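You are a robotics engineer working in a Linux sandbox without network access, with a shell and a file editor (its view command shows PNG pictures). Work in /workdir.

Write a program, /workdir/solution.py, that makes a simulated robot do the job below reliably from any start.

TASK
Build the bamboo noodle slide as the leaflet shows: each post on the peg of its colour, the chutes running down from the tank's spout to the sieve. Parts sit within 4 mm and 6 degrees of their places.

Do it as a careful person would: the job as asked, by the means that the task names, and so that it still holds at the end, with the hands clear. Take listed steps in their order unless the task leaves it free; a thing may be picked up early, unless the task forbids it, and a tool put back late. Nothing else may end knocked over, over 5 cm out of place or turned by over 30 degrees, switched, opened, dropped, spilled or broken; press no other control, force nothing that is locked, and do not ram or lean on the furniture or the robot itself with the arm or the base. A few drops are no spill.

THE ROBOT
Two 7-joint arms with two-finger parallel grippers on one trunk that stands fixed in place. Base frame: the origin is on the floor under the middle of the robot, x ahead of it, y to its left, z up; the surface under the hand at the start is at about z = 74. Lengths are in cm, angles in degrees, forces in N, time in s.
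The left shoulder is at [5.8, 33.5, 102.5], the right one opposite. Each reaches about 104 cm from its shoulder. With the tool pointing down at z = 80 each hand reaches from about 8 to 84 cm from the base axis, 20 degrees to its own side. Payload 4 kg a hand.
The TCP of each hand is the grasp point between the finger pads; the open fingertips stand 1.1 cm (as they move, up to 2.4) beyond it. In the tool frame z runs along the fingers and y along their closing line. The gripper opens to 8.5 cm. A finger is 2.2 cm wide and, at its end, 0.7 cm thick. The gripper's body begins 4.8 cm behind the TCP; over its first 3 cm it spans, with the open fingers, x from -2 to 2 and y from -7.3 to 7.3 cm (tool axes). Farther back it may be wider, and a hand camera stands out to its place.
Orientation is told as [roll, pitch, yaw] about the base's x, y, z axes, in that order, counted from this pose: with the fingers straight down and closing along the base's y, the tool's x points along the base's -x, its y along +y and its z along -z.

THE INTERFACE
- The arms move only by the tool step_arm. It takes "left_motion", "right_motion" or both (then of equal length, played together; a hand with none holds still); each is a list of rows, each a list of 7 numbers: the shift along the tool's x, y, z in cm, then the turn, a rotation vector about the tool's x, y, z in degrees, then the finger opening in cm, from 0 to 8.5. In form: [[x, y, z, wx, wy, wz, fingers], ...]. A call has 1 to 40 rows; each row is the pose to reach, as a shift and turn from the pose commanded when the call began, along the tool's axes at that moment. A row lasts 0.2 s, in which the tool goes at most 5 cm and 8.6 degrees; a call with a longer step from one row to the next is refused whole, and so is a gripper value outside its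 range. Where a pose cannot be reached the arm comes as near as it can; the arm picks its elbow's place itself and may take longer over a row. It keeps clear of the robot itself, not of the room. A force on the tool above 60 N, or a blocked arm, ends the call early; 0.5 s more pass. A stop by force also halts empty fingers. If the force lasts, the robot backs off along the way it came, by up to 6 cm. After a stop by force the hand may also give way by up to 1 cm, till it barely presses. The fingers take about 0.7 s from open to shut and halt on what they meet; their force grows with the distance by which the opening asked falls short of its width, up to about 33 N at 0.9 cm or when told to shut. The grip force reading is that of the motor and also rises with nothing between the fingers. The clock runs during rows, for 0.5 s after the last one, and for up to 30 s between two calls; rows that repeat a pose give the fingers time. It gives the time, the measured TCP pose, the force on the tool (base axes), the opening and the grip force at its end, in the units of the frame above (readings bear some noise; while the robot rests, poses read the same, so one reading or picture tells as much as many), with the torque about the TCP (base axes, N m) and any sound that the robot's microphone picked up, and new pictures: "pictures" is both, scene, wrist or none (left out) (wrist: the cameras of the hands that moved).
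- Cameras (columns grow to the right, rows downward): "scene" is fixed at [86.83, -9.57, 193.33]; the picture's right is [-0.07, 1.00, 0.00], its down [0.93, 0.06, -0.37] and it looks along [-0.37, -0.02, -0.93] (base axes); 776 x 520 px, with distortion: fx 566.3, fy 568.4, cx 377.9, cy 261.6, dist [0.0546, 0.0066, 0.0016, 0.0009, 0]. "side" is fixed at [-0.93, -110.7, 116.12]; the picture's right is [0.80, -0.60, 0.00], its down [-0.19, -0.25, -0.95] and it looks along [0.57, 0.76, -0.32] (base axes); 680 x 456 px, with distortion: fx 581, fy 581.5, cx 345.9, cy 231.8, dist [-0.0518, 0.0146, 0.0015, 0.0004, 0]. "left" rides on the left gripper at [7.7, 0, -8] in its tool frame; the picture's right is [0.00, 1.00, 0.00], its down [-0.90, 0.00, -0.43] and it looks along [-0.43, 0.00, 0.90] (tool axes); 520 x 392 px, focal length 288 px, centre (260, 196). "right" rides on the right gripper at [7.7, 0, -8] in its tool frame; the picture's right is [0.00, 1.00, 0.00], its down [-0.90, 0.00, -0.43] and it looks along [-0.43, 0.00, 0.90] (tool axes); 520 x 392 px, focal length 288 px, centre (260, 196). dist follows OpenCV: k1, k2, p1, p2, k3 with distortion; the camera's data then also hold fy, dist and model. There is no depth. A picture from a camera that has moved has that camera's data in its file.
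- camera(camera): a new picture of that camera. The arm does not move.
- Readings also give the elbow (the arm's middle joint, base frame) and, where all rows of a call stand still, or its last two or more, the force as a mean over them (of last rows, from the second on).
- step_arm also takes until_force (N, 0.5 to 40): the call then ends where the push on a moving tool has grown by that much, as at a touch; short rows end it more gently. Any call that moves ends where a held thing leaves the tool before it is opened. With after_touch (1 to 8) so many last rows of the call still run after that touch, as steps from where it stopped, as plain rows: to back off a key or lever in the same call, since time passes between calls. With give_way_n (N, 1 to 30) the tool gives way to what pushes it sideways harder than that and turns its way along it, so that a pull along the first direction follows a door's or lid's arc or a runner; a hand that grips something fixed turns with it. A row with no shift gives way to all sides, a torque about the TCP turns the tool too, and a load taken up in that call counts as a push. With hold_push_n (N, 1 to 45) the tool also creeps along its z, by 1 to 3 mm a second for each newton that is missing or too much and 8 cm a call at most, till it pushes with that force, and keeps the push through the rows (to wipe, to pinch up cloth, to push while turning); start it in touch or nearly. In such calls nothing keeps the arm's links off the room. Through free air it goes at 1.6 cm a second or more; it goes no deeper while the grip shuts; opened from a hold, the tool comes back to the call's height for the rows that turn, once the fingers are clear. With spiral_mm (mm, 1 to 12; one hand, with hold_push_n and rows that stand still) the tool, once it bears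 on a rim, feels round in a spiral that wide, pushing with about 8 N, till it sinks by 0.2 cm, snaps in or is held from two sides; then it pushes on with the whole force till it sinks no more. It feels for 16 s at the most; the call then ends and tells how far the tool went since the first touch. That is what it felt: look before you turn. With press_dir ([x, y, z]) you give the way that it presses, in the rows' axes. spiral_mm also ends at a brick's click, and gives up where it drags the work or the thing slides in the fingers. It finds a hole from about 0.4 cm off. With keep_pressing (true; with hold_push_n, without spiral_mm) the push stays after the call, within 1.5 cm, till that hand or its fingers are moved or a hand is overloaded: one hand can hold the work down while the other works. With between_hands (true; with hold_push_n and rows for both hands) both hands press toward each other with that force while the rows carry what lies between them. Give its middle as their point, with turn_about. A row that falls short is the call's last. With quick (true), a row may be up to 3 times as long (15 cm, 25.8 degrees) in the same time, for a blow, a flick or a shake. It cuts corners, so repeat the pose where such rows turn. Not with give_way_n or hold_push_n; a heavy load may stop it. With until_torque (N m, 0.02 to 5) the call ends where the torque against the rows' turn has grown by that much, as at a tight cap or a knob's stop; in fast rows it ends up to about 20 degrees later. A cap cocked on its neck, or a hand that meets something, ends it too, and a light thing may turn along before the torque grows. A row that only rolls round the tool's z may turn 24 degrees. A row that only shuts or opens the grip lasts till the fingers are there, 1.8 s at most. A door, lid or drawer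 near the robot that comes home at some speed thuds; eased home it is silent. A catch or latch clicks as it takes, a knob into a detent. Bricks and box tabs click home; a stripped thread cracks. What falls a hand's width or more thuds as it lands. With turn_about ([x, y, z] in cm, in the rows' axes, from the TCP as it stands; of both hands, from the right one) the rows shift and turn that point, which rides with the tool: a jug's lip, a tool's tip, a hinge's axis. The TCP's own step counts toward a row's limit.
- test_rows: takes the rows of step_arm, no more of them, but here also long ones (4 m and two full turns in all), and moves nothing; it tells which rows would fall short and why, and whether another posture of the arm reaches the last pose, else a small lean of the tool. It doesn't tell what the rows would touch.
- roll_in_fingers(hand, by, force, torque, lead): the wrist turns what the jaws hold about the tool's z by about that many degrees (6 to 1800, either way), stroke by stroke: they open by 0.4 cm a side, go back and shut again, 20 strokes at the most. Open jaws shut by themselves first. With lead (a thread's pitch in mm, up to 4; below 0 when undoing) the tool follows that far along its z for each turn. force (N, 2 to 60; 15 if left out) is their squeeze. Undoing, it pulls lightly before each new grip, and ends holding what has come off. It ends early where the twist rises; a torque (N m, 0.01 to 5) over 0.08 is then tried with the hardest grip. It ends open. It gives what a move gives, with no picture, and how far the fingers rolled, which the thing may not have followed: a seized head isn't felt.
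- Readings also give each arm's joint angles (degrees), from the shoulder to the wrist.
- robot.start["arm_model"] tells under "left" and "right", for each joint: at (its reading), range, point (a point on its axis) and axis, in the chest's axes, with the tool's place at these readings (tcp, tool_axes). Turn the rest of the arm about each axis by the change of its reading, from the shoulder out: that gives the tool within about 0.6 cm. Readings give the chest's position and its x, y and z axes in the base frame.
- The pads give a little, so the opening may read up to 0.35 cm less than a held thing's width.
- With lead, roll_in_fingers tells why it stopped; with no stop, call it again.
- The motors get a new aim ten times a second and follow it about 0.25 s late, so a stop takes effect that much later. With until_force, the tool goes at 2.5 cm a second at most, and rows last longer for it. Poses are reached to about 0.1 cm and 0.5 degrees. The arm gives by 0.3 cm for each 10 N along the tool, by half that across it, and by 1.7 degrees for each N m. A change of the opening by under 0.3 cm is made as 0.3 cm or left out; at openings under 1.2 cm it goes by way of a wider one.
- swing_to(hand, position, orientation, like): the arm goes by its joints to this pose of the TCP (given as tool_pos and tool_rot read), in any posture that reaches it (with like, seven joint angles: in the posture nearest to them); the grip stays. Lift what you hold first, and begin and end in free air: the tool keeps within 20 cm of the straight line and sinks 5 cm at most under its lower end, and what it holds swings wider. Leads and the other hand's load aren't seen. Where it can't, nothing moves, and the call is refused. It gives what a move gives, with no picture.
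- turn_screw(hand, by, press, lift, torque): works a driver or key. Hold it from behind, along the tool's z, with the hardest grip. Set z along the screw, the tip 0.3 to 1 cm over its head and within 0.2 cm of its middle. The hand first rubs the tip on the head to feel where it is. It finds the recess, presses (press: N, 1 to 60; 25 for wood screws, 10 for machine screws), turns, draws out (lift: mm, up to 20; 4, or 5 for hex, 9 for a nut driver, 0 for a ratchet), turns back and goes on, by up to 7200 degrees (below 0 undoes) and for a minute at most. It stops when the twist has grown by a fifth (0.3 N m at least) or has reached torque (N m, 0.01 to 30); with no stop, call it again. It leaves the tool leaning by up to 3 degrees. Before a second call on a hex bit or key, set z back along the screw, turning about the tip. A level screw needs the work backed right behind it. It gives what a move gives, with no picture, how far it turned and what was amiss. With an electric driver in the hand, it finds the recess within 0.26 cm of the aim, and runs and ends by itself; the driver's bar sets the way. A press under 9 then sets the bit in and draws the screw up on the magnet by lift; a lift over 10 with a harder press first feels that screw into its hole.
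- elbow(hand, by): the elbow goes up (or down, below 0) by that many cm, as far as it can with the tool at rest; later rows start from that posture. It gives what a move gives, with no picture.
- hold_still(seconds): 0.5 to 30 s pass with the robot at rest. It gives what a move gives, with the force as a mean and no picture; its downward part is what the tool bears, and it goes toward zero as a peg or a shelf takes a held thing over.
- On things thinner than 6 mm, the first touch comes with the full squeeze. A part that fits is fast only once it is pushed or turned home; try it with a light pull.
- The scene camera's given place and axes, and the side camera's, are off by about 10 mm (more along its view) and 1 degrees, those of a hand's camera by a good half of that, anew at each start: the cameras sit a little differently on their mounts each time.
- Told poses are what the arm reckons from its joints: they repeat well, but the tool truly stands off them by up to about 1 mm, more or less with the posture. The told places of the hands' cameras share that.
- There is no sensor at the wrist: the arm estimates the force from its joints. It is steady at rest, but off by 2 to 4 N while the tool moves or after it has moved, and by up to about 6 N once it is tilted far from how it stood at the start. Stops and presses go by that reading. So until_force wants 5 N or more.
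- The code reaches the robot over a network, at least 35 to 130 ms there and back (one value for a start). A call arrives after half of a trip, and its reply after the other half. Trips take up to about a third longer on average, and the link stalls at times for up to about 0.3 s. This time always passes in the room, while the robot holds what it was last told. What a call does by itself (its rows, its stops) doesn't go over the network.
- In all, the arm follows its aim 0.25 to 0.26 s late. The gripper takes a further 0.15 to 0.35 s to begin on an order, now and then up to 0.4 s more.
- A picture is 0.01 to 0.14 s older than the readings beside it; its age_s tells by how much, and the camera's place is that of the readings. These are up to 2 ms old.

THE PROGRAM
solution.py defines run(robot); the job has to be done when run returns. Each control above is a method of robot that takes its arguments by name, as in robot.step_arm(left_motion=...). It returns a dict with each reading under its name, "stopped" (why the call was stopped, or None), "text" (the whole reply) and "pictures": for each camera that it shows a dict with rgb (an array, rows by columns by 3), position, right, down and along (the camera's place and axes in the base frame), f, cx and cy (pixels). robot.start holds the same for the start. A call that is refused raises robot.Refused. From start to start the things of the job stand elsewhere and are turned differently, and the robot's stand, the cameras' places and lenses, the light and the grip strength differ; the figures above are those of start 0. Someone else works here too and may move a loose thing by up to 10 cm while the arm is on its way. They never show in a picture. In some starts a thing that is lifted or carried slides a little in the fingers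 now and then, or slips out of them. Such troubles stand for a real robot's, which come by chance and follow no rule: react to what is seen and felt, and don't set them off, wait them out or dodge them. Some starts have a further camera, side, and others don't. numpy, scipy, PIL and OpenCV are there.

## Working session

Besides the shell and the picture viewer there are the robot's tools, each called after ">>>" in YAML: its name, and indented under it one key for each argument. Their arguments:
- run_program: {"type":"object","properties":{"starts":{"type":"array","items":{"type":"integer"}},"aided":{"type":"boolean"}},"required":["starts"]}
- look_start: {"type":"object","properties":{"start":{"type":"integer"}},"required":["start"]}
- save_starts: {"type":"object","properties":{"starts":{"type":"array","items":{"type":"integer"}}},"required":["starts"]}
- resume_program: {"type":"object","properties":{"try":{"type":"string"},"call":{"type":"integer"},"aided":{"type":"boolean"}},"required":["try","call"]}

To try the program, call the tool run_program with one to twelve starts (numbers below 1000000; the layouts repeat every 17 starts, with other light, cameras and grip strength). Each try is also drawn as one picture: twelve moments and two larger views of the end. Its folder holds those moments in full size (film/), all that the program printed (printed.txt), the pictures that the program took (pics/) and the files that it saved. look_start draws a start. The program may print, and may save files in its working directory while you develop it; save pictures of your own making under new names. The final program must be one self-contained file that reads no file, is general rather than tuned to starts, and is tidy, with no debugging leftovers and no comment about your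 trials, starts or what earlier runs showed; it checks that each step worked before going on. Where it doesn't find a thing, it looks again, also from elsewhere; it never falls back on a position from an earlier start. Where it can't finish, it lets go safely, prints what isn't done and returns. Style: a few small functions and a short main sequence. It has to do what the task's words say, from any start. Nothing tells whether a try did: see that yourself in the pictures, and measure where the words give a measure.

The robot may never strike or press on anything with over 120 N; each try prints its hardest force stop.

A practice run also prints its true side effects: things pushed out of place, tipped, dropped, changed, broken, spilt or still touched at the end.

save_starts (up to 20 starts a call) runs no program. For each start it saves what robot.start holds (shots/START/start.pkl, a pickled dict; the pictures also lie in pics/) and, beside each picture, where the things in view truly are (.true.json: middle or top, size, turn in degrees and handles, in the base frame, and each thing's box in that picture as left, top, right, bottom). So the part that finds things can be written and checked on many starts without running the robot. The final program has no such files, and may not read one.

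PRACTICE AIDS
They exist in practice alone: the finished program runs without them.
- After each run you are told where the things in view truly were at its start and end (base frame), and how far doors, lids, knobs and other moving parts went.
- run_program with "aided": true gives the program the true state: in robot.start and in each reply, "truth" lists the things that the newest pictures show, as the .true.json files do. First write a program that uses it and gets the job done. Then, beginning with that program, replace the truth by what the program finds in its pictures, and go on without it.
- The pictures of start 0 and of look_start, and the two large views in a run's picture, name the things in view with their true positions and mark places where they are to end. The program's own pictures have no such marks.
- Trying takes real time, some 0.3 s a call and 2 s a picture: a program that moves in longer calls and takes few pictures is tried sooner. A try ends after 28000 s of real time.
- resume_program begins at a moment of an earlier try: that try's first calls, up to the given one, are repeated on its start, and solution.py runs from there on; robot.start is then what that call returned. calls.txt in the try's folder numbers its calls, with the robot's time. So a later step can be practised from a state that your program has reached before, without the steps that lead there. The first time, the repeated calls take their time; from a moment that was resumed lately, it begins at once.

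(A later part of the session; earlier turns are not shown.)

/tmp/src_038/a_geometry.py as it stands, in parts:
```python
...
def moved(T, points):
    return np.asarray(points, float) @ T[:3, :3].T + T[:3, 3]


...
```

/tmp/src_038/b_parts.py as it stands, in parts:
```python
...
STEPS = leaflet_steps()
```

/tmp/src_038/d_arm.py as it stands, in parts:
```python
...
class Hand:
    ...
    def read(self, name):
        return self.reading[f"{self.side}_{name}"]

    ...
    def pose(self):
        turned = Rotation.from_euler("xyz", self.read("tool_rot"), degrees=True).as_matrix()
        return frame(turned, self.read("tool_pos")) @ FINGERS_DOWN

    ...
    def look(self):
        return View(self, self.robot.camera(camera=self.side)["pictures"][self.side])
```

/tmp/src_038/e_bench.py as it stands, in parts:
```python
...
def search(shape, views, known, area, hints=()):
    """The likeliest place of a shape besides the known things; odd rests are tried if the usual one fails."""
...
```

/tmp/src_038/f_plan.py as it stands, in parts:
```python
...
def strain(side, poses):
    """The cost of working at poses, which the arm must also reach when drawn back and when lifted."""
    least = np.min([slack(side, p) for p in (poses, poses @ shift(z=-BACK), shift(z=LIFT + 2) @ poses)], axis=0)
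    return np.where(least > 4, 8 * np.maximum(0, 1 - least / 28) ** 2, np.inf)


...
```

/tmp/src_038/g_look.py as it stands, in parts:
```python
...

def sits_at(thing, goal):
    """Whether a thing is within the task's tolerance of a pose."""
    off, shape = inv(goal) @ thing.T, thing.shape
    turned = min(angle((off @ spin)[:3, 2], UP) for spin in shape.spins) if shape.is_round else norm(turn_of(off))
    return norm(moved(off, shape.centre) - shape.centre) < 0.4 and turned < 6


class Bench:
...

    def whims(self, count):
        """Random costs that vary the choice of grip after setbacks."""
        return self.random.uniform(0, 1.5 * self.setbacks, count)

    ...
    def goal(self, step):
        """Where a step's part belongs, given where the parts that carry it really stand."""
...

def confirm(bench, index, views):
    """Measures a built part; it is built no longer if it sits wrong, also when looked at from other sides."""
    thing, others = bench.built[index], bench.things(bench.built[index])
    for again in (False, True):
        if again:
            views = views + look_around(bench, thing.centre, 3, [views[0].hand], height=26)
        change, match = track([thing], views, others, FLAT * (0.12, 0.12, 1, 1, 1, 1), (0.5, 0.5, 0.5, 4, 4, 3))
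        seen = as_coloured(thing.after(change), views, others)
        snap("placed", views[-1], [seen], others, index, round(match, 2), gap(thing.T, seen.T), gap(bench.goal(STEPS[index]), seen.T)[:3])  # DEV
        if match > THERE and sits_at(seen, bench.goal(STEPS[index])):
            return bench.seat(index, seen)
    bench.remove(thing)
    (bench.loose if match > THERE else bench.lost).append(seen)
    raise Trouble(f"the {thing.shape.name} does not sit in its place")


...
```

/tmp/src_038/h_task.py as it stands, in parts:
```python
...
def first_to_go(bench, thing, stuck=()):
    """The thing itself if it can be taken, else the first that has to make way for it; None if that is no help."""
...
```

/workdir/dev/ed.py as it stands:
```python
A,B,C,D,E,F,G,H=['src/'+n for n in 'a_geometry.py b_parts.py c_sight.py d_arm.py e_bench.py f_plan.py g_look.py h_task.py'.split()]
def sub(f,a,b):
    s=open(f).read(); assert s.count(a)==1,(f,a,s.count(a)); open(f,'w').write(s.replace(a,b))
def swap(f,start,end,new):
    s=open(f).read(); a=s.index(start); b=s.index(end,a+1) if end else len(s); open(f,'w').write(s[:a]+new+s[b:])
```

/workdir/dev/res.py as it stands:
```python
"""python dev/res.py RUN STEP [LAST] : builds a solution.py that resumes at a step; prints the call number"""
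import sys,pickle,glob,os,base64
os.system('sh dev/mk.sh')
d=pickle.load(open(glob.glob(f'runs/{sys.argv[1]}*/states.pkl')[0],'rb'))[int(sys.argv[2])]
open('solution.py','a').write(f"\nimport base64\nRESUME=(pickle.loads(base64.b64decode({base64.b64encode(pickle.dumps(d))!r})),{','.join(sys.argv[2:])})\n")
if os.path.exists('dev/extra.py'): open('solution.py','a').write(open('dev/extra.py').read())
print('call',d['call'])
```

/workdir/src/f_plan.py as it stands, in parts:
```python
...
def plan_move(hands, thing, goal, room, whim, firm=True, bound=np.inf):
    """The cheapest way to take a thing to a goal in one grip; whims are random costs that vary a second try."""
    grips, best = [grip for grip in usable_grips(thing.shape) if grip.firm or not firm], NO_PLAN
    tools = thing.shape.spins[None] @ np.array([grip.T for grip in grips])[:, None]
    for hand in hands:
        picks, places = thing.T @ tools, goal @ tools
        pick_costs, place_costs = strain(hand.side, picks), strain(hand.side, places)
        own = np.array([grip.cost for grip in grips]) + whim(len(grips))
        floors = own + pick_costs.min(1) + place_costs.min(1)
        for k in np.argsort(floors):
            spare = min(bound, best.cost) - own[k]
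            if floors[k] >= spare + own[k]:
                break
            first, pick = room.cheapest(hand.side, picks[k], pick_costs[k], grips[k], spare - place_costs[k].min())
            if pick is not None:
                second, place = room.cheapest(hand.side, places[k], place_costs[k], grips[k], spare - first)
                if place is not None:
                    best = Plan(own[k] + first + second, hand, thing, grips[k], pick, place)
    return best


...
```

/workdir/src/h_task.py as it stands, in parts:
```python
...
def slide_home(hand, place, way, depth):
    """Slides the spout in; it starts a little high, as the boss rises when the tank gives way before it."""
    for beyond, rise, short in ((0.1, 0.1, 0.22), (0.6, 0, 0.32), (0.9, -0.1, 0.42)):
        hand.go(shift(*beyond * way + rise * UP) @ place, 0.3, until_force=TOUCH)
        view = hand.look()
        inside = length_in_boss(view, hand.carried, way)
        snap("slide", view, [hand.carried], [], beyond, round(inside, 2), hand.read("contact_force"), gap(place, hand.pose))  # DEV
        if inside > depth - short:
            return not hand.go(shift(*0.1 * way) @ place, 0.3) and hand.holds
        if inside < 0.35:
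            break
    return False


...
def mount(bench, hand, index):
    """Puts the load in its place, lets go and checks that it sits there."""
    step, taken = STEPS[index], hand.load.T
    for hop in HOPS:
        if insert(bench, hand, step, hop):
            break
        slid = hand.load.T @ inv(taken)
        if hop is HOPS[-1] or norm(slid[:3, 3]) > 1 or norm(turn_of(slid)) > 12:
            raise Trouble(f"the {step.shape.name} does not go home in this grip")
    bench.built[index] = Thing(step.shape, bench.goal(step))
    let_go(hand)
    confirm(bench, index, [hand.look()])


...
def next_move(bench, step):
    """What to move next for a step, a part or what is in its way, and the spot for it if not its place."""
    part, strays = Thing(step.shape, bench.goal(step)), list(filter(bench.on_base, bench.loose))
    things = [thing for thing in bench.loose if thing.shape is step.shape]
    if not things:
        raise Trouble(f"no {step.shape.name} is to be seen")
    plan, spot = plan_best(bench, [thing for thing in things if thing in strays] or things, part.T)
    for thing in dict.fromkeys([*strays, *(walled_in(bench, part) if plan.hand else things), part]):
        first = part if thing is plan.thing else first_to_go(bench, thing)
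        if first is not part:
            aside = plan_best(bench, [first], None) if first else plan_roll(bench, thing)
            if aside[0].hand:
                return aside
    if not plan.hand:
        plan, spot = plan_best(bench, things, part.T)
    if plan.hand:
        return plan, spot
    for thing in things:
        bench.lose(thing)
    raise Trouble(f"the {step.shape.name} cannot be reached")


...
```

```bash
cd /workdir; sed -n 1,200p runs/038_start68/log.txt | awk '/STEP 0/{f=1} /TROUBLE 0/{f=0} f' | cut -c1-260; grep -E "^(41|42|43|44|46|47|48|49) " runs/038_start68/replies.txt | sed -E 's/left_[a-z_ ]+: [^|]*\| //g' | cut -c1-520
```

```text
[38 94s] STEP 0
[38 94s] plan 0 right 0.2 tub [ 36.45 -43.63  76.85] yaw -179.8 tilt 0.0 [ 37.67 -48.11  78.95   4.54   1.23 195.18] [ 45.87 -10.04  79.75   0.09   4.7  268.9 ] False
[39 129s] travel right [ 37.76 -48.46  83.43] None [ 0.08  0.03 -0.07  0.01 -0.41  0.18] [-21.3  26.9  10.4 118.2 -12.2  39.7  55.5]
[40 129s] measure #1 0.63 [-0.03  0.01 -0.    0.   -0.    0.  ] tub [ 36.42 -43.62  76.85] yaw -179.8 tilt 0.0 
[42 134s] grasp None 0.56 0.93 24.2 [ 0.01 -0.01 -0.01 -0.01  0.41  0.18]
[44 141s] travel right [ 42.37 -14.46  82.46] None [ 0.14 -0.01  0.06  0.24 -0.15 -0.18] [ 30.4  30.8   9.4 113.3 -15.5  36.4   4.2]
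[45 141s] load #2 0.54 [0.02 0.09 0.02 1.4  0.18 0.08] 0.56 tub [41.12 -9.98 80.36] yaw 179.0 tilt 1.2 
[45 141s] site #3 0.39 [-0.01 -0.1   0.   -0.   -0.   -0.  ] base [ 48.62 -19.42  75.71] yaw -91.1 tilt 0.0 
[46 143s] travel right [ 42.32 -14.48  81.29] None [-0.   -0.    0.06  0.02 -0.12 -0.09] [ 31.6  32.4  10.  113.4 -14.9  34.9   3. ]
[47 146s] touch True -0.04 [-0.4 -0.7  1. ] [ 0.   -0.03 -0.04  0.63 -0.03 -0.01]
[50 148s] placed #4 0 0.58 [-0.06  0.43  0.14  0.2   0.53 -0.02] [-0.06  0.43  0.14] tub [41.18 -9.62 77.79] yaw -91.1 tilt 0.6 
[51 152s] travel right [51.63 -6.26 97.49] None [-0.09  0.02  0.04  0.19 -0.25 -0.02] [33.8 43.  10.6 57.5 -8.3 92.7 -4.7]
[53 156s] travel right [ 46.76 -19.64  97.49] None [ 0.05 -0.06 -0.03  0.05 -0.08 -0.02] [ 29.9  24.1  29.1  93.4 -23.6  72.9 -53.8]
[55 162s] travel right [40.65 -6.77 95.18] None [-0.03  0.01  0.05  0.12 -0.08  0.09] [29.9 21.7 -6.4 98.2 -1.  58.8 64.6]
[56 162s] placed #5 0 0.59 [-0.05  0.45  0.12  0.5   0.37 -0.01] [-0.05  0.45  0.12] tub [41.19 -9.61 77.77] yaw -91.1 tilt 0.6 
41 step_arm {'right_motion': (10, [0.09, -0.02, 4.57, -0.1, 0.38, -0.21, 2.73]), 'until_force': 8} time_s: 132.3 | right_tool_pos: [37.66, -48.09, 78.95] | right_tool_rot: [-4.7, 0.3, -165.0] | right_contact_force: [0.3, 0.3, -1.0] | right_torque: [0.05, 0.04, 0.25] | right_gripper_width: 2.72 | right_grip_force: 0.0 | right_joint angles: [-23.4, 32.5, 7.5, 121.2, -15.2, 30.5, 58.2] | right_elbow: [26.61, -42.49, 137.9] | right joints allow a turn about the tool's z of: [290.0, -200.0] | chest position: [-0.01, 0.0
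42 step_arm {'right_motion': (1, [0.0, -0.0, 0.0, 0.0, -0.0, 0.0, 0.0])} time_s: 133.7 | right_tool_pos: [37.66, -48.1, 78.96] | right_tool_rot: [-4.6, 0.4, -165.0] | right_contact_force: [0.0, 0.2, -0.7] | right_mean force: [0.16, 0.34, -0.84] | right_torque: [0.0, 0.02, 0.23] | right_gripper_width: 0.56 | right_grip_force: 24.2 | right_joint angles: [-23.3, 32.5, 7.6, 121.3, -15.1, 30.3, 58.2] | right_elbow: [26.61, -42.49, 137.9] | right joints allow a turn about the tool's z of: [290.0, -200.0] | chest position
43 step_arm {'right_motion': (5, [0.03, -0.32, -3.99, -0.0, -0.0, 0.0, 0.0])} time_s: 135.3 | right_tool_pos: [37.64, -48.08, 82.97] | right_tool_rot: [-4.6, 0.4, -165.0] | right_contact_force: [-1.4, 0.4, -1.0] | right_torque: [-0.1, -0.05, -0.03] | right_gripper_width: 0.56 | right_grip_force: 25.0 | right_joint angles: [-20.4, 27.0, 11.3, 119.6, -14.1, 37.8, 57.1] | right_elbow: [23.8, -40.19, 139.9] | right joints allow a turn about the tool's z of: [290.0, -200.0] | chest position: [-0.01, 0.0, 102.47] | chest
44 step_arm {'right_motion': (20, [13.27, -31.1, 3.11, -0.01, 0.1, 1.28, 0.0])} time_s: 140.8 | right_tool_pos: [42.23, -14.45, 82.4] | right_tool_rot: [-4.4, 0.2, -166.1] | right_contact_force: [-1.1, -0.6, -0.8] | right_torque: [0.18, -0.16, 0.21] | right_gripper_width: 0.56 | right_grip_force: 24.9 | right_joint angles: [30.4, 30.8, 9.4, 113.3, -15.5, 36.4, 4.2] | right_elbow: [24.91, -22.5, 138.62] | right joints allow a turn about the tool's z of: [230.0, -250.0] | chest position: [-0.01, 0.0, 102.47] | chest 
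46 step_arm {'right_motion': (3, [0.07, 0.14, 1.11, -1.21, 0.03, 0.09, 0.0])} time_s: 143.4 | right_tool_pos: [42.32, -14.48, 81.23] | right_tool_rot: [-3.2, 0.1, -166.1] | right_contact_force: [0.2, 0.6, -1.5] | right_torque: [-0.01, 0.05, 0.13] | right_gripper_width: 0.56 | right_grip_force: 24.8 | right_joint angles: [31.6, 32.4, 10.0, 113.4, -14.9, 34.9, 3.0] | right_elbow: [25.59, -21.6, 138.0] | right joints allow a turn about the tool's z of: [230.0, -250.0] | chest position: [-0.01, 0.0, 102.47] | chest axe
47 step_arm {'right_motion': (7, [-0.0, 0.11, 1.94, -0.01, 0.13, 0.08, 0.0]), 'until_force': 6} time_s: 145.5 | right_tool_pos: [42.32, -14.51, 79.75] | right_tool_rot: [-3.8, 0.4, -166.2] | right_contact_force: [-0.4, -0.7, 1.0] | right_torque: [0.21, -0.05, 0.03] | right_gripper_width: 0.56 | right_grip_force: 24.4 | right_joint angles: [30.1, 34.0, 8.5, 114.3, -16.1, 31.9, 4.4] | right_elbow: [26.68, -21.61, 137.3] | right joints allow a turn about the tool's z of: [230.0, -250.0] | chest position: [-0.01, 0.0, 
48 step_arm {'right_motion': (1, [-0.0, 0.0, 0.0, 0.0, 0.0, 0.0, 2.73])} time_s: 146.6 | right_tool_pos: [42.31, -14.5, 79.74] | right_tool_rot: [-3.4, 0.7, -166.2] | right_contact_force: [-0.4, -0.4, -0.1] | right_mean force: [-0.27, -0.57, 0.23] | right_torque: [0.15, -0.03, 0.03] | right_gripper_width: 2.68 | right_grip_force: 0.0 | right_joint angles: [30.8, 33.9, 8.9, 114.6, -15.9, 31.5, 4.0] | right_elbow: [26.49, -21.39, 137.29] | right joints allow a turn about the tool's z of: [230.0, -250.0] | chest posit
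49 step_arm {'right_motion': (6, [0.0, 0.0, -4.5, 0.0, 0.0, 0.0, 2.73])} time_s: 148.4 | right_tool_pos: [42.38, -14.71, 84.23] | right_tool_rot: [-3.4, 0.7, -166.2] | right_contact_force: [-0.2, 0.8, -1.5] | right_torque: [-0.1, -0.08, -0.02] | right_gripper_width: 2.68 | right_grip_force: 0.1 | right_joint angles: [31.9, 28.5, 10.8, 112.5, -13.4, 38.9, 1.8] | right_elbow: [23.39, -22.79, 139.41] | right joints allow a turn about the tool's z of: [230.0, -250.0] | chest position: [-0.01, 0.0, 102.47] | chest axes:
```

```bash
cd /workdir; cat > dev/t50.py <<'EOF'
import re,glob,sys,numpy as np,collections
D=collections.defaultdict(list)
for p in sys.argv[1:]:
  for f in sorted(glob.glob(f'runs/{p}*/log.txt')):
    for l in open(f):
        m=re.search(r'placed #\d+ (\d+) ([\d.]+) \[([^]]*)\] \[([^]]*)\]',l)
        if m:
            o=np.array(m[4].split(),float); r=np.array(m[3].split(),float)[3:]
            D[int(m[1])].append((round(float(np.linalg.norm(o)),2),round(float(np.linalg.norm(r)),1),float(m[2]),f.split('/')[1]))
for k in sorted(D):
    v=D[k]; a=np.array([x[:3] for x in v])
    print(k,len(v),'median',np.median(a[:,0]),'top',[(x[0],x[3][-2:]) for x in sorted(v)[-6:]],'rot',np.sort(a[:,1])[-3:],'match',np.sort(a[:,2])[:3])
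EOF
python dev/t50.py 029 030 038
```

```text
0 36 median 0.1 top [(0.36, '52'), (0.38, '54'), (0.45, '51'), (0.46, '51'), (0.46, '68'), (0.47, '68')] rot [0.7 1.1 1.2] match [0.4  0.44 0.45]
1 63 median 0.05 top [(0.13, '59'), (0.13, '56'), (0.14, '56'), (0.14, '59'), (0.15, '57'), (0.2, '53')] rot [0. 0. 0.] match [0.51 0.52 0.52]
2 63 median 0.07 top [(0.14, '40'), (0.14, '39'), (0.15, '38'), (0.16, '42'), (0.17, '38'), (0.17, '42')] rot [0.  0.  1.3] match [0.44 0.45 0.46]
3 63 median 0.08 top [(0.15, '40'), (0.17, '36'), (0.17, '51'), (0.17, '41'), (0.19, '41'), (0.21, '53')] rot [0.4 0.4 0.4] match [0.58 0.61 0.61]
4 32 median 0.08 top [(0.24, '47'), (0.25, '38'), (0.25, '55'), (0.25, '46'), (0.26, '36'), (0.33, '63')] rot [0.5 0.7 0.8] match [0.32 0.41 0.41]
5 32 median 0.07 top [(0.14, '56'), (0.17, '67'), (0.22, '44'), (0.23, '42'), (0.24, '43'), (0.25, '66')] rot [0.5 0.5 0.6] match [0.36 0.37 0.39]
6 32 median 0.05 top [(0.07, '68'), (0.09, '47'), (0.11, '40'), (0.11, '36'), (0.18, '38'), (0.28, '49')] rot [0.  1.  2.2] match [0.27 0.35 0.36]
7 32 median 0.06 top [(0.21, '55'), (0.22, '43'), (0.24, '54'), (0.24, '50'), (0.25, '38'), (0.32, '65')] rot [1.3 1.9 2.1] match [0.35 0.38 0.38]
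8 67 median 0.08 top [(0.18, '36'), (0.19, '36'), (0.23, '38'), (0.24, '43'), (1.09, '36'), (1.13, '36')] rot [ 1.1 13.5 14. ] match [0.1  0.12 0.35]
9 63 median 0.05 top [(0.1, '53'), (0.11, '39'), (0.12, '36'), (0.12, '36'), (0.12, '38'), (0.13, '38')] rot [0.3 0.3 0.4] match [0.48 0.54 0.54]
10 32 median 0.06 top [(0.09, '60'), (0.09, '68'), (0.1, '47'), (0.12, '64'), (0.13, '53'), (0.26, '65')] rot [0.  0.  0.4] match [0.34 0.34 0.34]
11 31 median 0.08 top [(0.29, '39'), (0.32, '64'), (0.35, '52'), (0.38, '50'), (0.4, '67'), (0.42, '36')] rot [1.5 1.5 1.9] match [0.28 0.33 0.33]
12 31 median 0.06 top [(0.11, '44'), (0.13, '53'), (0.13, '61'), (0.56, '66'), (0.58, '39'), (0.69, '57')] rot [2.5 2.7 2.9] match [0.33 0.34 0.34]
13 31 median 0.08 top [(0.13, '44'), (0.15, '41'), (0.19, '53'), (0.19, '42'), (0.47, '51'), (0.69, '49')] rot [0.  2.1 2.7] match [0.33 0.33 0.35]
14 63 median 0.04 top [(0.09, '68'), (0.09, '39'), (0.11, '51'), (0.11, '50'), (0.55, '56'), (0.56, '56')] rot [0.7 5.7 5.9] match [0.57 0.57 0.58]
15 31 median 0.04 top [(0.07, '48'), (0.08, '57'), (0.08, '44'), (0.09, '40'), (0.12, '64'), (0.2, '56')] rot [0.5 0.6 1.4] match [0.54 0.54 0.55]
16 61 median 0.09 top [(0.17, '39'), (0.17, '43'), (0.18, '61'), (0.18, '44'), (0.19, '64'), (0.19, '59')] rot [0.  0.  0.8] match [0.45 0.47 0.49]
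17 64 median 0.16 top [(0.32, '56'), (0.34, '67'), (0.37, '60'), (0.51, '56'), (0.54, '45'), (0.58, '39')] rot [4.4 4.9 4.9] match [0.34 0.38 0.38]
```

```bash
cd /workdir; ls runs/038_start60; for r in 038_start60 038_start67 030_start45 030_start56; do echo == $r; grep -E "placed #[0-9]+ 17 |slide #" runs/$r/log.txt | cut -c1-200; done;  grep -E "placed #[0-9]+ (11|4|7) " runs/038_start6[3457]/log.txt runs/030_start5[02]/log.txt| cut -c1-220
```

```text
calls.txt
film
film.png
log.txt
pics
printed.txt
replies.txt
snaps.pkl
solution.py
states.pkl
== 038_start60
[276 724s] slide #87 0.1 1.2 [-2.3 -0.2 -1.7] [ 0.08  0.07  0.02  0.1   0.28 -0.26] spout [ 55.22 -17.33  94.04] yaw 0.3 tilt 89.9 
[278 726s] slide #88 0.6 1.2 [-1.8 -0.7 -1.4] [-0.05  0.58  0.01  0.21 -0.2   0.18] spout [ 55.08 -16.8   94.05] yaw 0.8 tilt 89.8 
[282 730s] placed #89 17 0.52 [ 0.24  0.12 -0.26  4.7   0.06 -1.53] [ 0.24  0.12 -0.26] spout [ 55.37 -17.27  93.76] yaw 89.9 tilt 94.7 
[293 763s] placed #97 17 0.56 [-0.3  -0.28 -0.02  3.13 -0.01 -1.63] [-0.07 -0.16 -0.02] spout [ 55.18 -17.47  94.  ] yaw 89.0 tilt 93.1 
== 038_start67
[271 658s] slide #90 0.1 0.9 [ 2.4 -1.3  0.9] [ 0.05  0.11  0.11 -0.04 -0.03 -0.07] spout [ 55.78 -18.27  94.13] yaw -49.5 tilt 90.0 
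[273 659s] slide #91 0.6 1.4 [ 1.1 -1.9  2.3] [-0.01  0.64 -0.01 -0.04 -0.03 -0.07] spout [ 55.72 -17.74  94.01] yaw -49.5 tilt 90.0 
[277 664s] placed #92 17 0.55 [-0.1  -0.08 -0.31  2.62  0.06 -1.35] [-0.1  -0.08 -0.31] spout [ 55.62 -18.47  93.71] yaw 90.6 tilt 92.6 
[285 680s] placed #100 17 0.43 [ 0.01 -0.1  -0.17  3.95  0.08 -0.95] [-0.09 -0.18 -0.17] spout [ 55.63 -18.58  93.85] yaw 90.6 tilt 94.0 
== 030_start45
[281 661s] slide #99 0.1 1.45 [-3.1  1.6  5. ] [0.07 0.11 0.06 0.01 0.29 0.02] spout [ 55.33 -17.17  94.07] yaw 0.3 tilt 90.0 
[285 665s] placed #100 17 0.49 [ 0.16  0.1  -0.51  3.1   0.01  1.33] [ 0.16  0.1  -0.51] spout [ 55.44 -17.18  93.51] yaw 90.9 tilt 93.1 
[290 680s] placed #101 17 0.42 [-0.07 -0.09 -0.    0.    0.   -0.68] [-0.07 -0.09 -0.  ] spout [ 55.21 -17.37  94.02] yaw -125.6 tilt 90.0 
[300 706s] placed #109 17 0.61 [ 0.05  0.04 -0.2   3.37  0.01  1.34] [-0.02 -0.06 -0.2 ] spout [ 55.32 -17.48  93.82] yaw 90.8 tilt 93.4 
== 030_start56
[292 698s] slide #99 0.1 0.9 [ 0.7 -3.4  0.1] [-0.01  0.12  0.03  0.13 -0.04  0.33] spout [ 57.46 -16.38  94.06] yaw 0.6 tilt 90.1 
[294 700s] slide #100 0.6 1.1 [ 0.8 -3.7  1.6] [ 0.01  0.57  0.15 -0.27  0.26 -0.18] spout [ 57.48 -15.95  94.16] yaw -0.6 tilt 89.7 
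[296 701s] slide #101 0.9 1.6 [ 0.1 -3.4  4.9] [-0.09  0.82 -0.04  0.23 -0.24  0.13] spout [ 57.39 -15.68  93.99] yaw 0.6 tilt 90.2 
[300 706s] placed #102 17 0.51 [-0.06  0.01 -0.51  2.22  0.02 -1.11] [-0.06  0.01 -0.51] spout [ 57.42 -16.5   93.51] yaw 90.0 tilt 92.2 
[302 712s] placed #103 17 0.5 [-0.19 -0.11 -0.23  2.49 -0.   -1.1 ] [-0.19 -0.11 -0.23] spout [ 57.28 -16.61  93.79] yaw 89.3 tilt 92.5 
[418 986s] slide #140 0.1 1.05 [ 0.1  1.  -1.4] [0.04 0.14 0.15 0.02 0.1  0.08] spout [ 57.63 -16.55  94.17] yaw 169.5 tilt 90.0 
[420 988s] slide #141 0.6 1.45 [-0.3  0.6 -0.3] [ 0.02  0.56  0.04  0.02  0.1  -0.02] spout [ 57.61 -16.13  94.06] yaw 169.4 tilt 90.0 
[424 992s] placed #142 17 0.5 [ 0.06 -0.11 -0.    0.   -0.    0.67] [ 0.06 -0.11 -0.  ] spout [ 57.66 -16.79  94.02] yaw -34.0 tilt 90.0 
[432 1008s] placed #150 17 0.6 [-0.01  0.15 -0.17  3.02 -0.02  0.78] [ 0.05  0.05 -0.17] spout [ 57.67 -16.63  93.85] yaw 90.0 tilt 93.0 
runs/038_start63/log.txt:[105 286s] placed #21 4 0.45 [-0.02 -0.13 -0.3   0.47  0.15 -0.01] [-0.02 -0.13 -0.3 ] red post [ 56.1  -30.08  77.8 ] yaw 6.1 tilt 0.5 
runs/038_start63/log.txt:[142 373s] placed #33 7 0.55 [ 0.01  0.02 -0.    0.    0.   -0.  ] [ 0.01  0.02 -0.  ] yellow post [ 57.11 -25.41  80.  ] yaw 6.2 tilt 0.0 
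runs/038_start63/log.txt:[199 507s] placed #59 11 0.44 [-0.04 -0.01 -0.    0.   -0.    0.  ] [-0.04 -0.01 -0.  ] blue post [ 51.36 -13.2   81.9 ] yaw 5.9 tilt 0.0 
runs/038_start64/log.txt:[98 250s] placed #21 4 0.45 [-0.02 -0.02 -0.   -0.    0.   -0.  ] [-0.02 -0.02 -0.  ] red post [ 42.93 -23.13  78.1 ] yaw -89.9 tilt 0.0 
runs/038_start64/log.txt:[136 344s] placed #33 7 0.48 [-0.01  0.06 -0.   -0.   -0.   -0.  ] [-0.01  0.06 -0.  ] yellow post [ 47.44 -24.46  80.  ] yaw -89.9 tilt 0.0 
runs/038_start64/log.txt:[188 465s] placed #55 11 0.55 [-0.   -0.13 -0.29 -1.03  0.13 -0.03] [-0.   -0.13 -0.29] blue post [ 60.26 -19.97  81.61] yaw -90.0 tilt 1.0 
runs/038_start65/log.txt:[100 266s] placed #21 4 0.42 [ 0.05 -0.02 -0.   -0.   -0.    0.  ] [ 0.05 -0.02 -0.  ] red post [ 43.02 -37.44  78.1 ] yaw -89.8 tilt 0.0 
runs/038_start65/log.txt:[137 349s] placed #33 7 0.54 [ 0.08 -0.09 -0.3  -0.85 -0.32 -0.  ] [ 0.08 -0.09 -0.3 ] yellow post [ 47.63 -38.91  79.7 ] yaw -89.7 tilt 0.9 
runs/038_start65/log.txt:[189 467s] placed #55 11 0.43 [ 0.06  0.03 -0.   -0.    0.   -0.  ] [ 0.06  0.03 -0.  ] blue post [ 60.31 -34.23  81.9 ] yaw -89.9 tilt 0.0 
runs/038_start67/log.txt:[101 269s] placed #21 4 0.45 [-0.03 -0.02 -0.   -0.   -0.    0.  ] [-0.03 -0.02 -0.  ] red post [ 38.57 -34.11  78.1 ] yaw -89.3 tilt 0.0 
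runs/038_start67/log.txt:[149 375s] placed #37 7 0.42 [-0.03  0.03 -0.   -0.   -0.   -0.  ] [-0.03  0.03 -0.  ] yellow post [ 43.12 -35.61  80.  ] yaw -89.1 tilt 0.0 
runs/038_start67/log.txt:[199 484s] placed #59 11 0.57 [-0.09 -0.19 -0.34 -1.4   0.52 -0.01] [-0.09 -0.19 -0.34] blue post [ 55.87 -31.02  81.56] yaw -89.2 tilt 1.5 
runs/030_start50/log.txt:[99 251s] placed #21 4 0.32 [-0.04 -0.03 -0.   -0.   -0.   -0.  ] [-0.04 -0.03 -0.  ] red post [ 38.84 -34.24  78.1 ] yaw -89.3 tilt 0.0 
runs/030_start50/log.txt:[137 337s] placed #33 7 0.42 [ 0.05 -0.21 -0.1  -1.96 -0.79 -0.03] [ 0.05 -0.21 -0.1 ] yellow post [ 43.2  -35.73  79.89] yaw -89.3 tilt 2.1 
runs/030_start50/log.txt:[187 439s] placed #55 11 0.47 [ 0.02 -0.19 -0.33 -1.21  0.14  0.02] [ 0.02 -0.19 -0.33] blue post [ 55.97 -31.04  81.57] yaw -89.0 tilt 1.2 
runs/030_start52/log.txt:[106 265s] placed #23 4 0.48 [-0.11 -0.02 -0.16  0.05 -0.4  -0.01] [-0.11 -0.02 -0.16] red post [ 41.47 -34.16  77.94] yaw -89.3 tilt 0.4 
runs/030_start52/log.txt:[144 352s] placed #35 7 0.42 [-0.04  0.    0.    0.   -0.    0.  ] [-0.04  0.    0.  ] yellow post [ 46.09 -35.48  80.  ] yaw -89.0 tilt 0.0 
runs/030_start52/log.txt:[194 450s] placed #57 11 0.56 [-0.04 -0.12 -0.33 -0.9  -0.    0.01] [-0.04 -0.12 -0.33] blue post [ 58.77 -30.7   81.57] yaw -89.0 tilt 0.9 
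```

```bash
cd /workdir; grep -v travel runs/030_start56/log.txt | awk '/STEP 14/{f=1} f' | cut -c1-210 | grep -vE "support|site" | head -80
```

```text
[243 572s] STEP 14
[243 572s] plan 14 right 0.0 chute [ 51.89 -55.82  77.27] yaw 90.7 tilt 0.0 [ 51.9  -57.34  79.65  -0.     0.    90.68] [ 57.48 -22.1   92.05   0.    -0.   269.61] False
[246 582s] measure #77 0.7 [-0.03 -0.05  0.    0.   -0.    0.03] chute [ 51.85 -55.87  77.27] yaw 90.7 tilt 0.0 
[248 587s] grasp None 4.17 4.16 41.6 [ 0.02  0.04 -0.03 -0.1   0.2  -0.09]
[251 596s] load #78 0.64 [ 0.08  0.02  0.   -0.81 -0.04  0.1 ] 4.17 chute [ 50.76 -27.51  93.07] yaw -90.9 tilt 0.6 
[253 602s] touch True 0.02 [ 0.5  1.1 -0.8] [ 0.09  0.01  0.02  0.06 -0.11 -0.26]
[254 602s] load #82 0.64 [-0.   -0.01  0.   -0.13 -0.07 -0.07] 4.17 chute [ 57.58 -23.65  89.68] yaw -90.4 tilt 0.2 
[254 602s] legs [0.11 0.01 0.01 0.08 0.01 0.02]
[257 607s] placed #83 14 0.7 [-0.03 -0.    0.   -0.   -0.    0.18] [-0.03 -0.    0.  ] chute [ 57.47 -23.66  89.67] yaw -90.0 tilt 0.0 
[257 607s] STEP 15
[257 607s] plan 15 right 0.6 tank [44.13 25.26 78.  ] yaw -25.0 tilt 0.0 [ 43.46  25.39  80.92  18.79   6.84 290.01] [ 57.44 -11.22  97.52  14.17 -14.11 225.11] False
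[259 612s] measure #84 0.68 [ 0.2   0.04 -0.    0.   -0.   -0.94] tank [44.31 25.29 78.  ] yaw -25.9 tilt 0.0 
[261 617s] grasp None 5.77 5.78 41.9 [-0.03 -0.08 -0.01 -0.22  0.02 -0.1 ]
[264 624s] load #85 0.64 [-0.63  0.    2.33  0.87  0.23 -1.43] 5.73 tank [ 52.25 -14.87  95.73] yaw -88.0 tilt 0.4 
[266 631s] touch True 0.06 [-1.   2.9 -0.6] [-0.01  0.06  0.06  0.12  0.08 -0.4 ]
[269 634s] placed #89 15 0.66 [-0.   -0.04 -0.    0.    0.    0.42] [-0.   -0.04 -0.  ] tank [ 57.56 -11.93  94.6 ] yaw -89.8 tilt 0.0 
[269 634s] STEP 16
[269 634s] plan 16 left 3.8 lid [30.41  1.71 76.1 ] yaw -179.8 tilt 23.4 [29.78  1.76 78.96 -0.98 -8.36 -0.16] [ 57.17 -10.71 102.17 -10.62 -10.59 134.91] False
[272 647s] measure #90 0.8 [-0.03  0.15 -0.06  0.63  1.68  0.55] lid [30.42  1.84 76.05] yaw -179.5 tilt 21.7 
[274 651s] grasp None 1.79 1.78 41.5 [-0.02  0.13 -0.02  0.18  0.11 -0.01]
[277 662s] load #91 0.61 [-0.18 -0.03 -0.06  0.04  0.68  0.04] 1.79 lid [ 57.43  -6.38 102.31] yaw -45.1 tilt 0.9 
[279 667s] touch False 0.01 [ 1. -1.  7.] [-0.04 -0.05  0.01 -0.08 -0.33  0.26]
[282 670s] placed #94 16 0.76 [-0.04 -0.07  0.    0.    0.    0.  ] [-0.04 -0.07  0.  ] lid [ 57.25 -11.22  99.29] yaw -89.9 tilt 0.0 
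[282 670s] STEP 17
[282 670s] plan 17 left 3.6 spout [54.41 17.72 75.37] yaw 177.7 tilt 90.0 [ 54.46  18.92  77.44   0.     0.05 267.71] [ 56.31 -17.95  95.81   0.25 -30.    90.48] False
[284 678s] measure #95 0.64 [ 0.11 -0.13  0.    0.    0.    0.8 ] spout [54.52 17.59 75.37] yaw 178.5 tilt 90.0 
[286 682s] grasp None 1.21 1.2 42.1 [-0.01  0.06  0.03  0.2  -0.15  0.01]
[289 691s] load #96 0.52 [-0.08  0.03 -0.08 -0.01 -1.21  0.13] 1.21 spout [ 50.34 -15.32  95.26] yaw 2.7 tilt 91.0 
[292 698s] slide #99 0.1 0.9 [ 0.7 -3.4  0.1] [-0.01  0.12  0.03  0.13 -0.04  0.33] spout [ 57.46 -16.38  94.06] yaw 0.6 tilt 90.1 
[294 700s] slide #100 0.6 1.1 [ 0.8 -3.7  1.6] [ 0.01  0.57  0.15 -0.27  0.26 -0.18] spout [ 57.48 -15.95  94.16] yaw -0.6 tilt 89.7 
[296 701s] slide #101 0.9 1.6 [ 0.1 -3.4  4.9] [-0.09  0.82 -0.04  0.23 -0.24  0.13] spout [ 57.39 -15.68  93.99] yaw 0.6 tilt 90.2 
[300 706s] placed #102 17 0.51 [-0.06  0.01 -0.51  2.22  0.02 -1.11] [-0.06  0.01 -0.51] spout [ 57.42 -16.5   93.51] yaw 90.0 tilt 92.2 
[302 712s] placed #103 17 0.5 [-0.19 -0.11 -0.23  2.49 -0.   -1.1 ] [-0.19 -0.11 -0.23] spout [ 57.28 -16.61  93.79] yaw 89.3 tilt 92.5 
[311 741s] placed #104 1 0.55 [ 0.03 -0.05 -0.    0.    0.    0.  ] [ 0.14 -0.01 -0.  ] cup [ 50.03 -19.38  77.88] yaw -89.8 tilt 0.0 
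[311 741s] placed #105 2 0.55 [-0.07 -0.06 -0.   -0.   -0.   -0.  ] [-0.03 -0.13 -0.  ] cup [ 48.87 -27.31  77.87] yaw -89.8 tilt 0.0 
[311 741s] placed #106 3 0.68 [ 0.03  0.03  0.    0.   -0.    0.  ] [0.03 0.09 0.  ] sieve [ 41.68 -13.94  78.95] yaw -89.8 tilt 0.0 
[311 741s] placed #107 8 0.6 [ 0.04 -0.01 -0.    0.   -0.   -0.19] [ 0.01  0.14 -0.  ] chute [ 40.16 -26.73  82.07] yaw 89.7 tilt 0.0 
[311 741s] placed #108 9 0.58 [-0.   -0.03 -0.   -0.   -0.   -0.3 ] [-0.05 -0.04 -0.  ] chute [ 50.19 -33.74  85.87] yaw 179.8 tilt 0.0 
[311 741s] placed #109 14 0.57 [-0.11  0.12  0.52 -4.73 -3.13 -0.89] [-0.14  0.11  0.52] chute [ 57.2  -23.29  90.17] yaw -91.0 tilt 5.7 
[317 757s] placed #110 14 0.59 [-0.09  0.11  0.54 -4.66 -3.5  -0.88] [-0.12  0.1   0.54] chute [ 57.21 -23.31  90.19] yaw -91.0 tilt 5.8 
[317 757s] TROUBLE 17 the chute does not sit in its place
[317 757s] plan 14 right 2.6 spout [ 57.49 -16.57  94.02] yaw -27.1 tilt 90.0 [ 57.5  -17.77  96.09  -0.    -0.    90.45] [ 44.     7.7   77.44  -0.     0.   270.  ] True
[319 763s] measure #111 0.46 [-0.07 -0.27 -0.01  0.   -0.    0.14] spout [ 57.42 -16.84  94.01] yaw 0.6 tilt 90.0 
[321 767s] grasp None 1.21 1.2 42.0 [-0.03 -0.08  0.03  0.2   0.    0.09]
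[325 778s] load #112 0.65 [ 0.2   0.    0.02  0.   -2.57 -0.22] 1.21 spout [44.13  6.62 77.75] yaw -84.2 tilt 92.8 
[327 781s] down [ 0.06 -0.04  0.24 -0.17  0.1  -0.08]
[330 784s] plan 14 right 3.7 lid [ 57.45 -11.08  99.29] yaw -89.8 tilt 0.0 [ 56.91 -10.94 102.17  -3.84 -14.5  165.17] [ 69.45   4.5   78.17  -0.   -15.   180.  ] True
[332 791s] measure #113 0.62 [ 0.03  0.06 -0.01  0.    0.   -0.  ] lid [ 57.48 -11.02  99.28] yaw -89.8 tilt 0.0 
[334 796s] grasp None 1.79 1.78 42.1 [-0.07  0.02  0.01  0.04 -0.22 -0.11]
[338 804s] load #114 0.59 [-0.02 -0.06  0.03 -0.04 -0.53 -0.03] 1.79 lid [70.1   4.59 77.71] yaw -75.1 tilt 0.5 
[340 808s] down [-0.02  0.02  0.06 -0.05  0.23 -0.11]
[343 810s] plan 14 right 3.4 tank [ 57.65 -11.68  94.6 ] yaw -89.5 tilt 0.0 [ 57.43 -10.92  97.52   5.33 -19.28 195.45] [ 47.24  26.28  80.92  19.32   5.18 285.  ] True
[345 818s] measure #115 0.63 [-0.15 -0.2   0.04  0.    0.   -1.93] tank [ 57.48 -11.88  94.64] yaw -91.5 tilt 0.0 
[347 823s] grasp None 5.69 5.78 42.0 [ 0.06 -0.05 -0.03  0.14  0.24 -0.11]
[351 832s] load #116 0.61 [ 0.03 -0.05 -0.   -0.15  0.16 -0.21] 5.69 tank [47.97 26.58 80.56] yaw -0.1 tilt 0.3 
[353 836s] down [ 0.02  0.03  0.03  0.14 -0.28  0.03]
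[356 839s] plan 14 right 0.0 chute [ 57.21 -23.31  90.19] yaw -91.0 tilt 5.8 [ 57.09 -21.59  92.44  -4.68  -3.46 269.19] [ 57.47 -22.08  92.05  -0.    -0.   270.07] False
[358 844s] measure #117 0.73 [-0.04  0.06  0.05 -0.1   0.07  0.  ] chute [ 57.17 -23.25  90.24] yaw -90.9 tilt 5.9 
[360 850s] grasp None 4.17 4.16 42.1 [-0.05  0.02  0.05 -0.13  0.04 -0.45]
[364 855s] load #118 0.62 [0.01 0.06 0.04 0.06 0.16 0.01] 4.17 chute [ 50.57 -27.57  93.02] yaw -90.1 tilt 0.2 
[366 862s] touch True 0.0 [-0.3 -0.8 -0.6] [ 0.03  0.03  0.   -0.09 -0.16 -0.08]
[367 862s] load #122 0.73 [-0.01  0.02 -0.03  0.31  0.15 -0.08] 4.17 chute [ 57.55 -23.66  89.7 ] yaw -90.2 tilt 0.2 
[367 862s] legs [0.04 0.02 0.04 0.04 0.02 0.03]
[370 866s] placed #123 14 0.71 [-0.01  0.02  0.   -0.   -0.    0.08] [-0.01  0.02  0.  ] chute [ 57.49 -23.67  89.67] yaw -90.1 tilt 0.0 
[370 866s] plan 15 right 0.6 tank [48.05 26.52 78.  ] yaw 0.3 tilt 0.0 [ 47.24  26.29  80.92  20.     0.1  270.29] [ 57.34 -11.04  97.52  -0.11 -20.   179.7 ] False
[372 871s] measure #124 0.73 [ 0.02  0.01  0.    0.   -0.    0.03] tank [48.07 26.52 78.  ] yaw 0.3 tilt 0.0 
[374 876s] grasp None 5.81 5.78 41.9 [ 0.    0.09 -0.04  0.2   0.1  -0.05]
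[375 877s] TROUBLE 15 the tank did not lift
[382 900s] search 0.46 tank [47.99 26.69 78.17] yaw -0.7 tilt 0.4 
[382 900s] plan 15 left 0.9 tank [47.99 26.69 78.  ] yaw -0.7 tilt 0.0 [ 47.05  26.5   80.92  17.2  -10.2  239.33] [ 57.37 -10.93  97.52 -10.09 -17.27 149.7 ] False
[384 906s] measure #125 0.67 [ 0.02 -0.07  0.    0.   -0.    0.52] tank [48.01 26.62 78.  ] yaw -0.1 tilt 0.0 
[386 911s] grasp None 5.77 5.78 41.5 [ 0.04  0.02 -0.06 -0.05 -0.08  0.02]
[389 917s] load #126 0.55 [-0.02  0.04 -0.16 -0.03  0.54  0.2 ] 5.77 tank [51.75 -8.62 98.12] yaw -90.4 tilt 0.9 
[391 923s] touch True 0.17 [ 2.  -1.8 -0.3] [ 0.04  0.    0.17 -0.48 -0.35  0.26]
[392 925s] press 0.15 [ 1.3  0.  11.6] [ 0.08 -0.02  0.15 -0.32 -0.44  0.22]
[395 928s] placed #130 15 0.64 [-0.    0.02  0.2   0.22 -0.31  0.19] [-0.    0.02  0.2 ] tank [ 57.31 -11.95  94.79] yaw -89.9 tilt 0.4 
[395 928s] plan 16 right 2.0 lid [70.04  4.51 75.29] yaw -75.1 tilt 0.0 [ 69.65   4.12  78.17  10.59 -10.63 224.89] [ 57.31 -11.69 102.17  15.    -0.01 269.96] False
[398 941s] measure #131 0.87 [-0.   -0.01 -0.   -0.    0.    0.  ] lid [70.04  4.51 75.29] yaw -75.1 tilt 0.0 
[400 945s] grasp None 1.79 1.78 41.5 [ 0.02 -0.02 -0.    0.07  0.07 -0.28]
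[403 952s] load #132 0.58 [ 0.03 -0.07  0.02  0.04 -0.79  0.01] 1.79 lid [ 54.96 -15.01 102.29] yaw -75.1 tilt 0.8 
```

```bash
cd /workdir; for r in runs/029_* runs/030_* runs/038_*; do echo -n "${r#runs/} "; grep -E "slide #" $r/log.txt | sed -E 's/^.*slide #[0-9]+ ([0-9.]+) ([0-9.]+) \[([^]]*)\].*/\1:\2 (\3)/' | tr -s ' ' | tr '\n' '|'; grep -E "plan 17" $r/log.txt | tail -1 | sed -E 's/.*plan 17 ([a-z]+) .*\[([^]]*)\] (False|True)/ \1 \2/' | awk '{printf " %s lean %s %s", $1,$5,$6}'; echo; done
```

```text
029_start36 0.1:1.15 (-1.1 0.6 -0.3)|0.6:1.4 ( 0.6 -0.9 0.2)| right lean -0. 0.
029_start38 0.1:1.35 (-0.5 -1.2 -2.7)| left lean 0. 0.
029_start39 0.1:0.2 (-0.3 -3.1 0.1)|0.1:0.65 ( 1.3 -1.3 -0.2)|0.6:1.35 ( 0.8 -1.2 1. )| left lean -0.19 -30.
029_start40 0.1:1.3 (-2.4 -2. -0.5)| left lean -0.07 -30.
029_start41 0.1:1.25 ( 2.1 -0.1 -1.9)|0.6:1.3 ( 0.3 -0.6 -0.6)| left lean 15.38 -29.45
029_start42 0.1:1.45 (-0.1 -1.5 -0.9)| right lean 0. -0.
029_start43 0.1:0.6 ( 0.1 -0.3 -0.6)|0.6:1.05 (-0.2 0. 0.5)|0.9:1.4 (-1.2 -1.7 0.2)| right lean 0. 0.
029_start44 0.1:1.3 (-0.6 0.2 -1.3)| right lean -0.27 15.
030_start45 0.1:1.45 (-3.1 1.6 5. )| left lean 0.24 -30.
030_start46 0.1:1.1 (-1.3 -0.2 1.6)|0.6:1.45 (-1.2 -0.2 0. )| right lean -0. 0.
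030_start47 
030_start48 0.1:1.3 ( 2.8 -0.8 2.4)| right lean 15. 0.11
030_start49 0.1:1.4 ( 0.3 3.3 -2.3)| left lean -15.61 -29.33
030_start50 0.1:1.2 ( 0.7 -1. -0.1)|0.6:1.35 ( 0.6 -1.2 0.1)| right lean 15. 0.27
030_start51 0.1:1.5 ( 1.5 -0.4 0.6)| right lean -0. 0.
030_start52 0.1:1.1 (-1. -1.6 0.9)|0.6:1.35 (-0.5 -1.4 3.6)| right lean 15. 0.34
030_start53 0.1:1.2 (-0.6 -0.9 -3. )|0.6:1.45 ( 0. -0.6 -1.8)| right lean 0. 0.
030_start54 
030_start55 0.1:1.4 (-1. 0.7 -1.1)| left lean -0. 0.
030_start56 0.1:0.9 ( 0.7 -3.4 0.1)|0.6:1.1 ( 0.8 -3.7 1.6)|0.9:1.6 ( 0.1 -3.4 4.9)|0.1:1.05 ( 0.1 1. -1.4)|0.6:1.45 (-0.3 0.6 -0.3)| right lean -0. -0.
038_start57 0.1:1.55 ( 0.5 0.6 -1.3)| left lean -0.06 -30.
038_start58 0.1:1.05 ( 0.5 -2.7 1.1)|0.6:1.4 ( 0.2 -2.6 1.4)| left lean 15.3 -29.49
038_start59 0.1:1.3 (1.7 0.1 0.5)| right lean 0. -0.
038_start60 0.1:1.2 (-2.3 -0.2 -1.7)|0.6:1.2 (-1.8 -0.7 -1.4)| left lean 19.01 -58.09
038_start61 0.1:0.85 ( 2.4 0.4 -0.8)|0.6:1.35 ( 1.3 0.9 -0.1)| right lean -0.31 15.
038_start62 0.1:1.45 ( 0.3 0.2 -1.8)| left lean -0.16 -30.
038_start63 0.1:1.2 ( 1. -0.6 0. )|0.6:1.55 ( 0.4 -0.2 0.2)| right lean -0. 0.
038_start64 0.1:0.8 (0.9 2.9 2.6)|0.6:1.25 (0.3 1.4 2.6)| left lean 15.85 -29.2
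038_start65 0.1:1.1 (-0.3 1.5 0.4)|0.6:1.5 ( 0.9 -0.3 1.1)| right lean 0. 0.
038_start66 0.1:1.4 (-0.7 0.3 -0.1)| left lean -16.05 -29.09
038_start67 0.1:0.9 ( 2.4 -1.3 0.9)|0.6:1.4 ( 1.1 -1.9 2.3)| right lean 15. 0.09
038_start68 0.1:1.4 (-1.6 0.5 -1.1)| right lean -0. 0.
```

```bash
cd /workdir; export OMP_NUM_THREADS=1 OPENBLAS_NUM_THREADS=1; python - <<'EOF'
exec(open('dev/ed.py').read())
sub(G,'''def sits_at(thing, goal):
    """Whether a thing is within the task's tolerance of a pose."""
    off, shape = inv(goal) @ thing.T, thing.shape
''','''def sits_at(thing, goal, aside=0.4):
    """Whether a thing is within the task's tolerance of a pose, and no farther aside of it than so much."""
    off, shape, away = inv(goal) @ thing.T, thing.shape, thing.centre - moved(goal, thing.shape.centre)
''')
sub(G,"return norm(moved(off, shape.centre) - shape.centre) < 0.4 and turned < 6","return norm(away) < 0.4 and norm(away[:2]) < aside and turned < 6")
sub(G,"def confirm(bench, index, views):","def confirm(bench, index, views, aside=0.4):")
sub(G,"sits_at(seen, bench.goal(STEPS[index])):\n            return bench.seat","sits_at(seen, bench.goal(STEPS[index]), aside):\n            return bench.seat")
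sub(H,"confirm(bench, index, [hand.look()])","confirm(bench, index, [hand.look()], aside=0.3)")
sub(H,"((0.1, 0.1, 0.22), (0.6, 0, 0.32), (0.9, -0.1, 0.42))","((0.1, 0.1, 0.22), (0.6, 0, 0.27), (0.9, -0.1, 0.37))")
sub(H,'''        first = part if thing is plan.thing else first_to_go(bench, thing)
        if first is not part:
''','''        first = thing if thing is plan.thing else first_to_go(bench, thing)
        if not first or first not in (part, plan.thing):
''')
sub(F,"pick_costs, place_costs = strain(hand.side, picks), strain(hand.side, places)","pick_costs, place_costs = strain(hand.side, picks) + whim(picks.shape[:2]), strain(hand.side, places)")
sub(G,'''    def whims(self, count):
        """Random costs that vary the choice of grip after setbacks."""
        return self.random.uniform(0, 1.5 * self.setbacks, count)''','''    def whims(self, size):
        """Random costs that vary the choice of grip after setbacks."""
        return self.random.uniform(0, 1.5 * self.setbacks, size)''')
EOF
python dev/res.py 038_start68 0 0; cat dev/t45.py | head -60
```

```text
2051 solution.py
call 38
"""offline: simulate the whole chain of moves from a state until all is built"""
exec(open('dev/t14.py').read().split("if __name__")[0])
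def whole(b,until=18,limit=30,verbose=True):
    out=[]
    while b.to_do() and b.to_do()[0]<until and len(out)<limit:
        t0=time.time();idx=b.to_do()[0]
        try: plan,spot=next_move(b,STEPS[idx])
        except Trouble as e:
            out.append(f'FAIL{idx}({time.time()-t0:.0f}s)');b.loose+=b.lost;b.lost=[];b.setbacks+=2
            if b.setbacks>2: return False,out
            continue
        b.setbacks=0
        if verbose: print(idx,f'{time.time()-t0:.1f}s',plan.hand.side,round(plan.cost,1),desc(plan.thing),course_of(plan.hand.side,plan.pick),course_of(plan.hand.side,plan.place),plan.grip.width,round(plan.grip.opening,2),spot is not None,flush=True)
        b.remove(plan.thing);nm=plan.thing.shape.name[:3]
        if spot is None: b.built[idx]=Thing(STEPS[idx].shape,b.goal(STEPS[idx]));out.append(f'{idx}')
        else: b.loose.append(Thing(plan.thing.shape,plan.place@inv(plan.pick)@plan.thing.T));out.append(f'{nm}{plan.hand.side[0]}{plan.cost:.0f}/{angle(plan.pick[:3,2],-UP):.0f}>{angle(plan.place[:3,2],-UP):.0f}({time.time()-t0:.0f}s)')
    return len(out)<limit,out
def posed(shape,rest,centre,yaw):
    T=turn(z=yaw)@shape.rests[rest];return Thing(shape,shift(*(centre-moved(T,shape.centre)))@T)
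if __name__=='__main__':
    k=sys.argv[1]
    if k=='a':
        b=bench_of('030_start47',11);sh=STEPS[11].shape;b.loose=[t for t in b.loose if t.shape is not sh]
        b.loose.append(posed(sh,1,np.array([72.29,2.3,75.21]),87.4));print(whole(b,12))
    if k=='b': print(whole(bench_of('030_start54',14)))
    if k=='c':
        b=bench_of('030_start54',8);c=[t for t in bench_of('030_start54',14).loose if t.shape is CHUTE]
        b.remove(min((t for t in b.loose if t.shape is CHUTE),key=lambda t:t.centre[0]));b.loose+=c;print(whole(b,10))
    if k=='d': print(whole(bench_of(sys.argv[2],0)))
```

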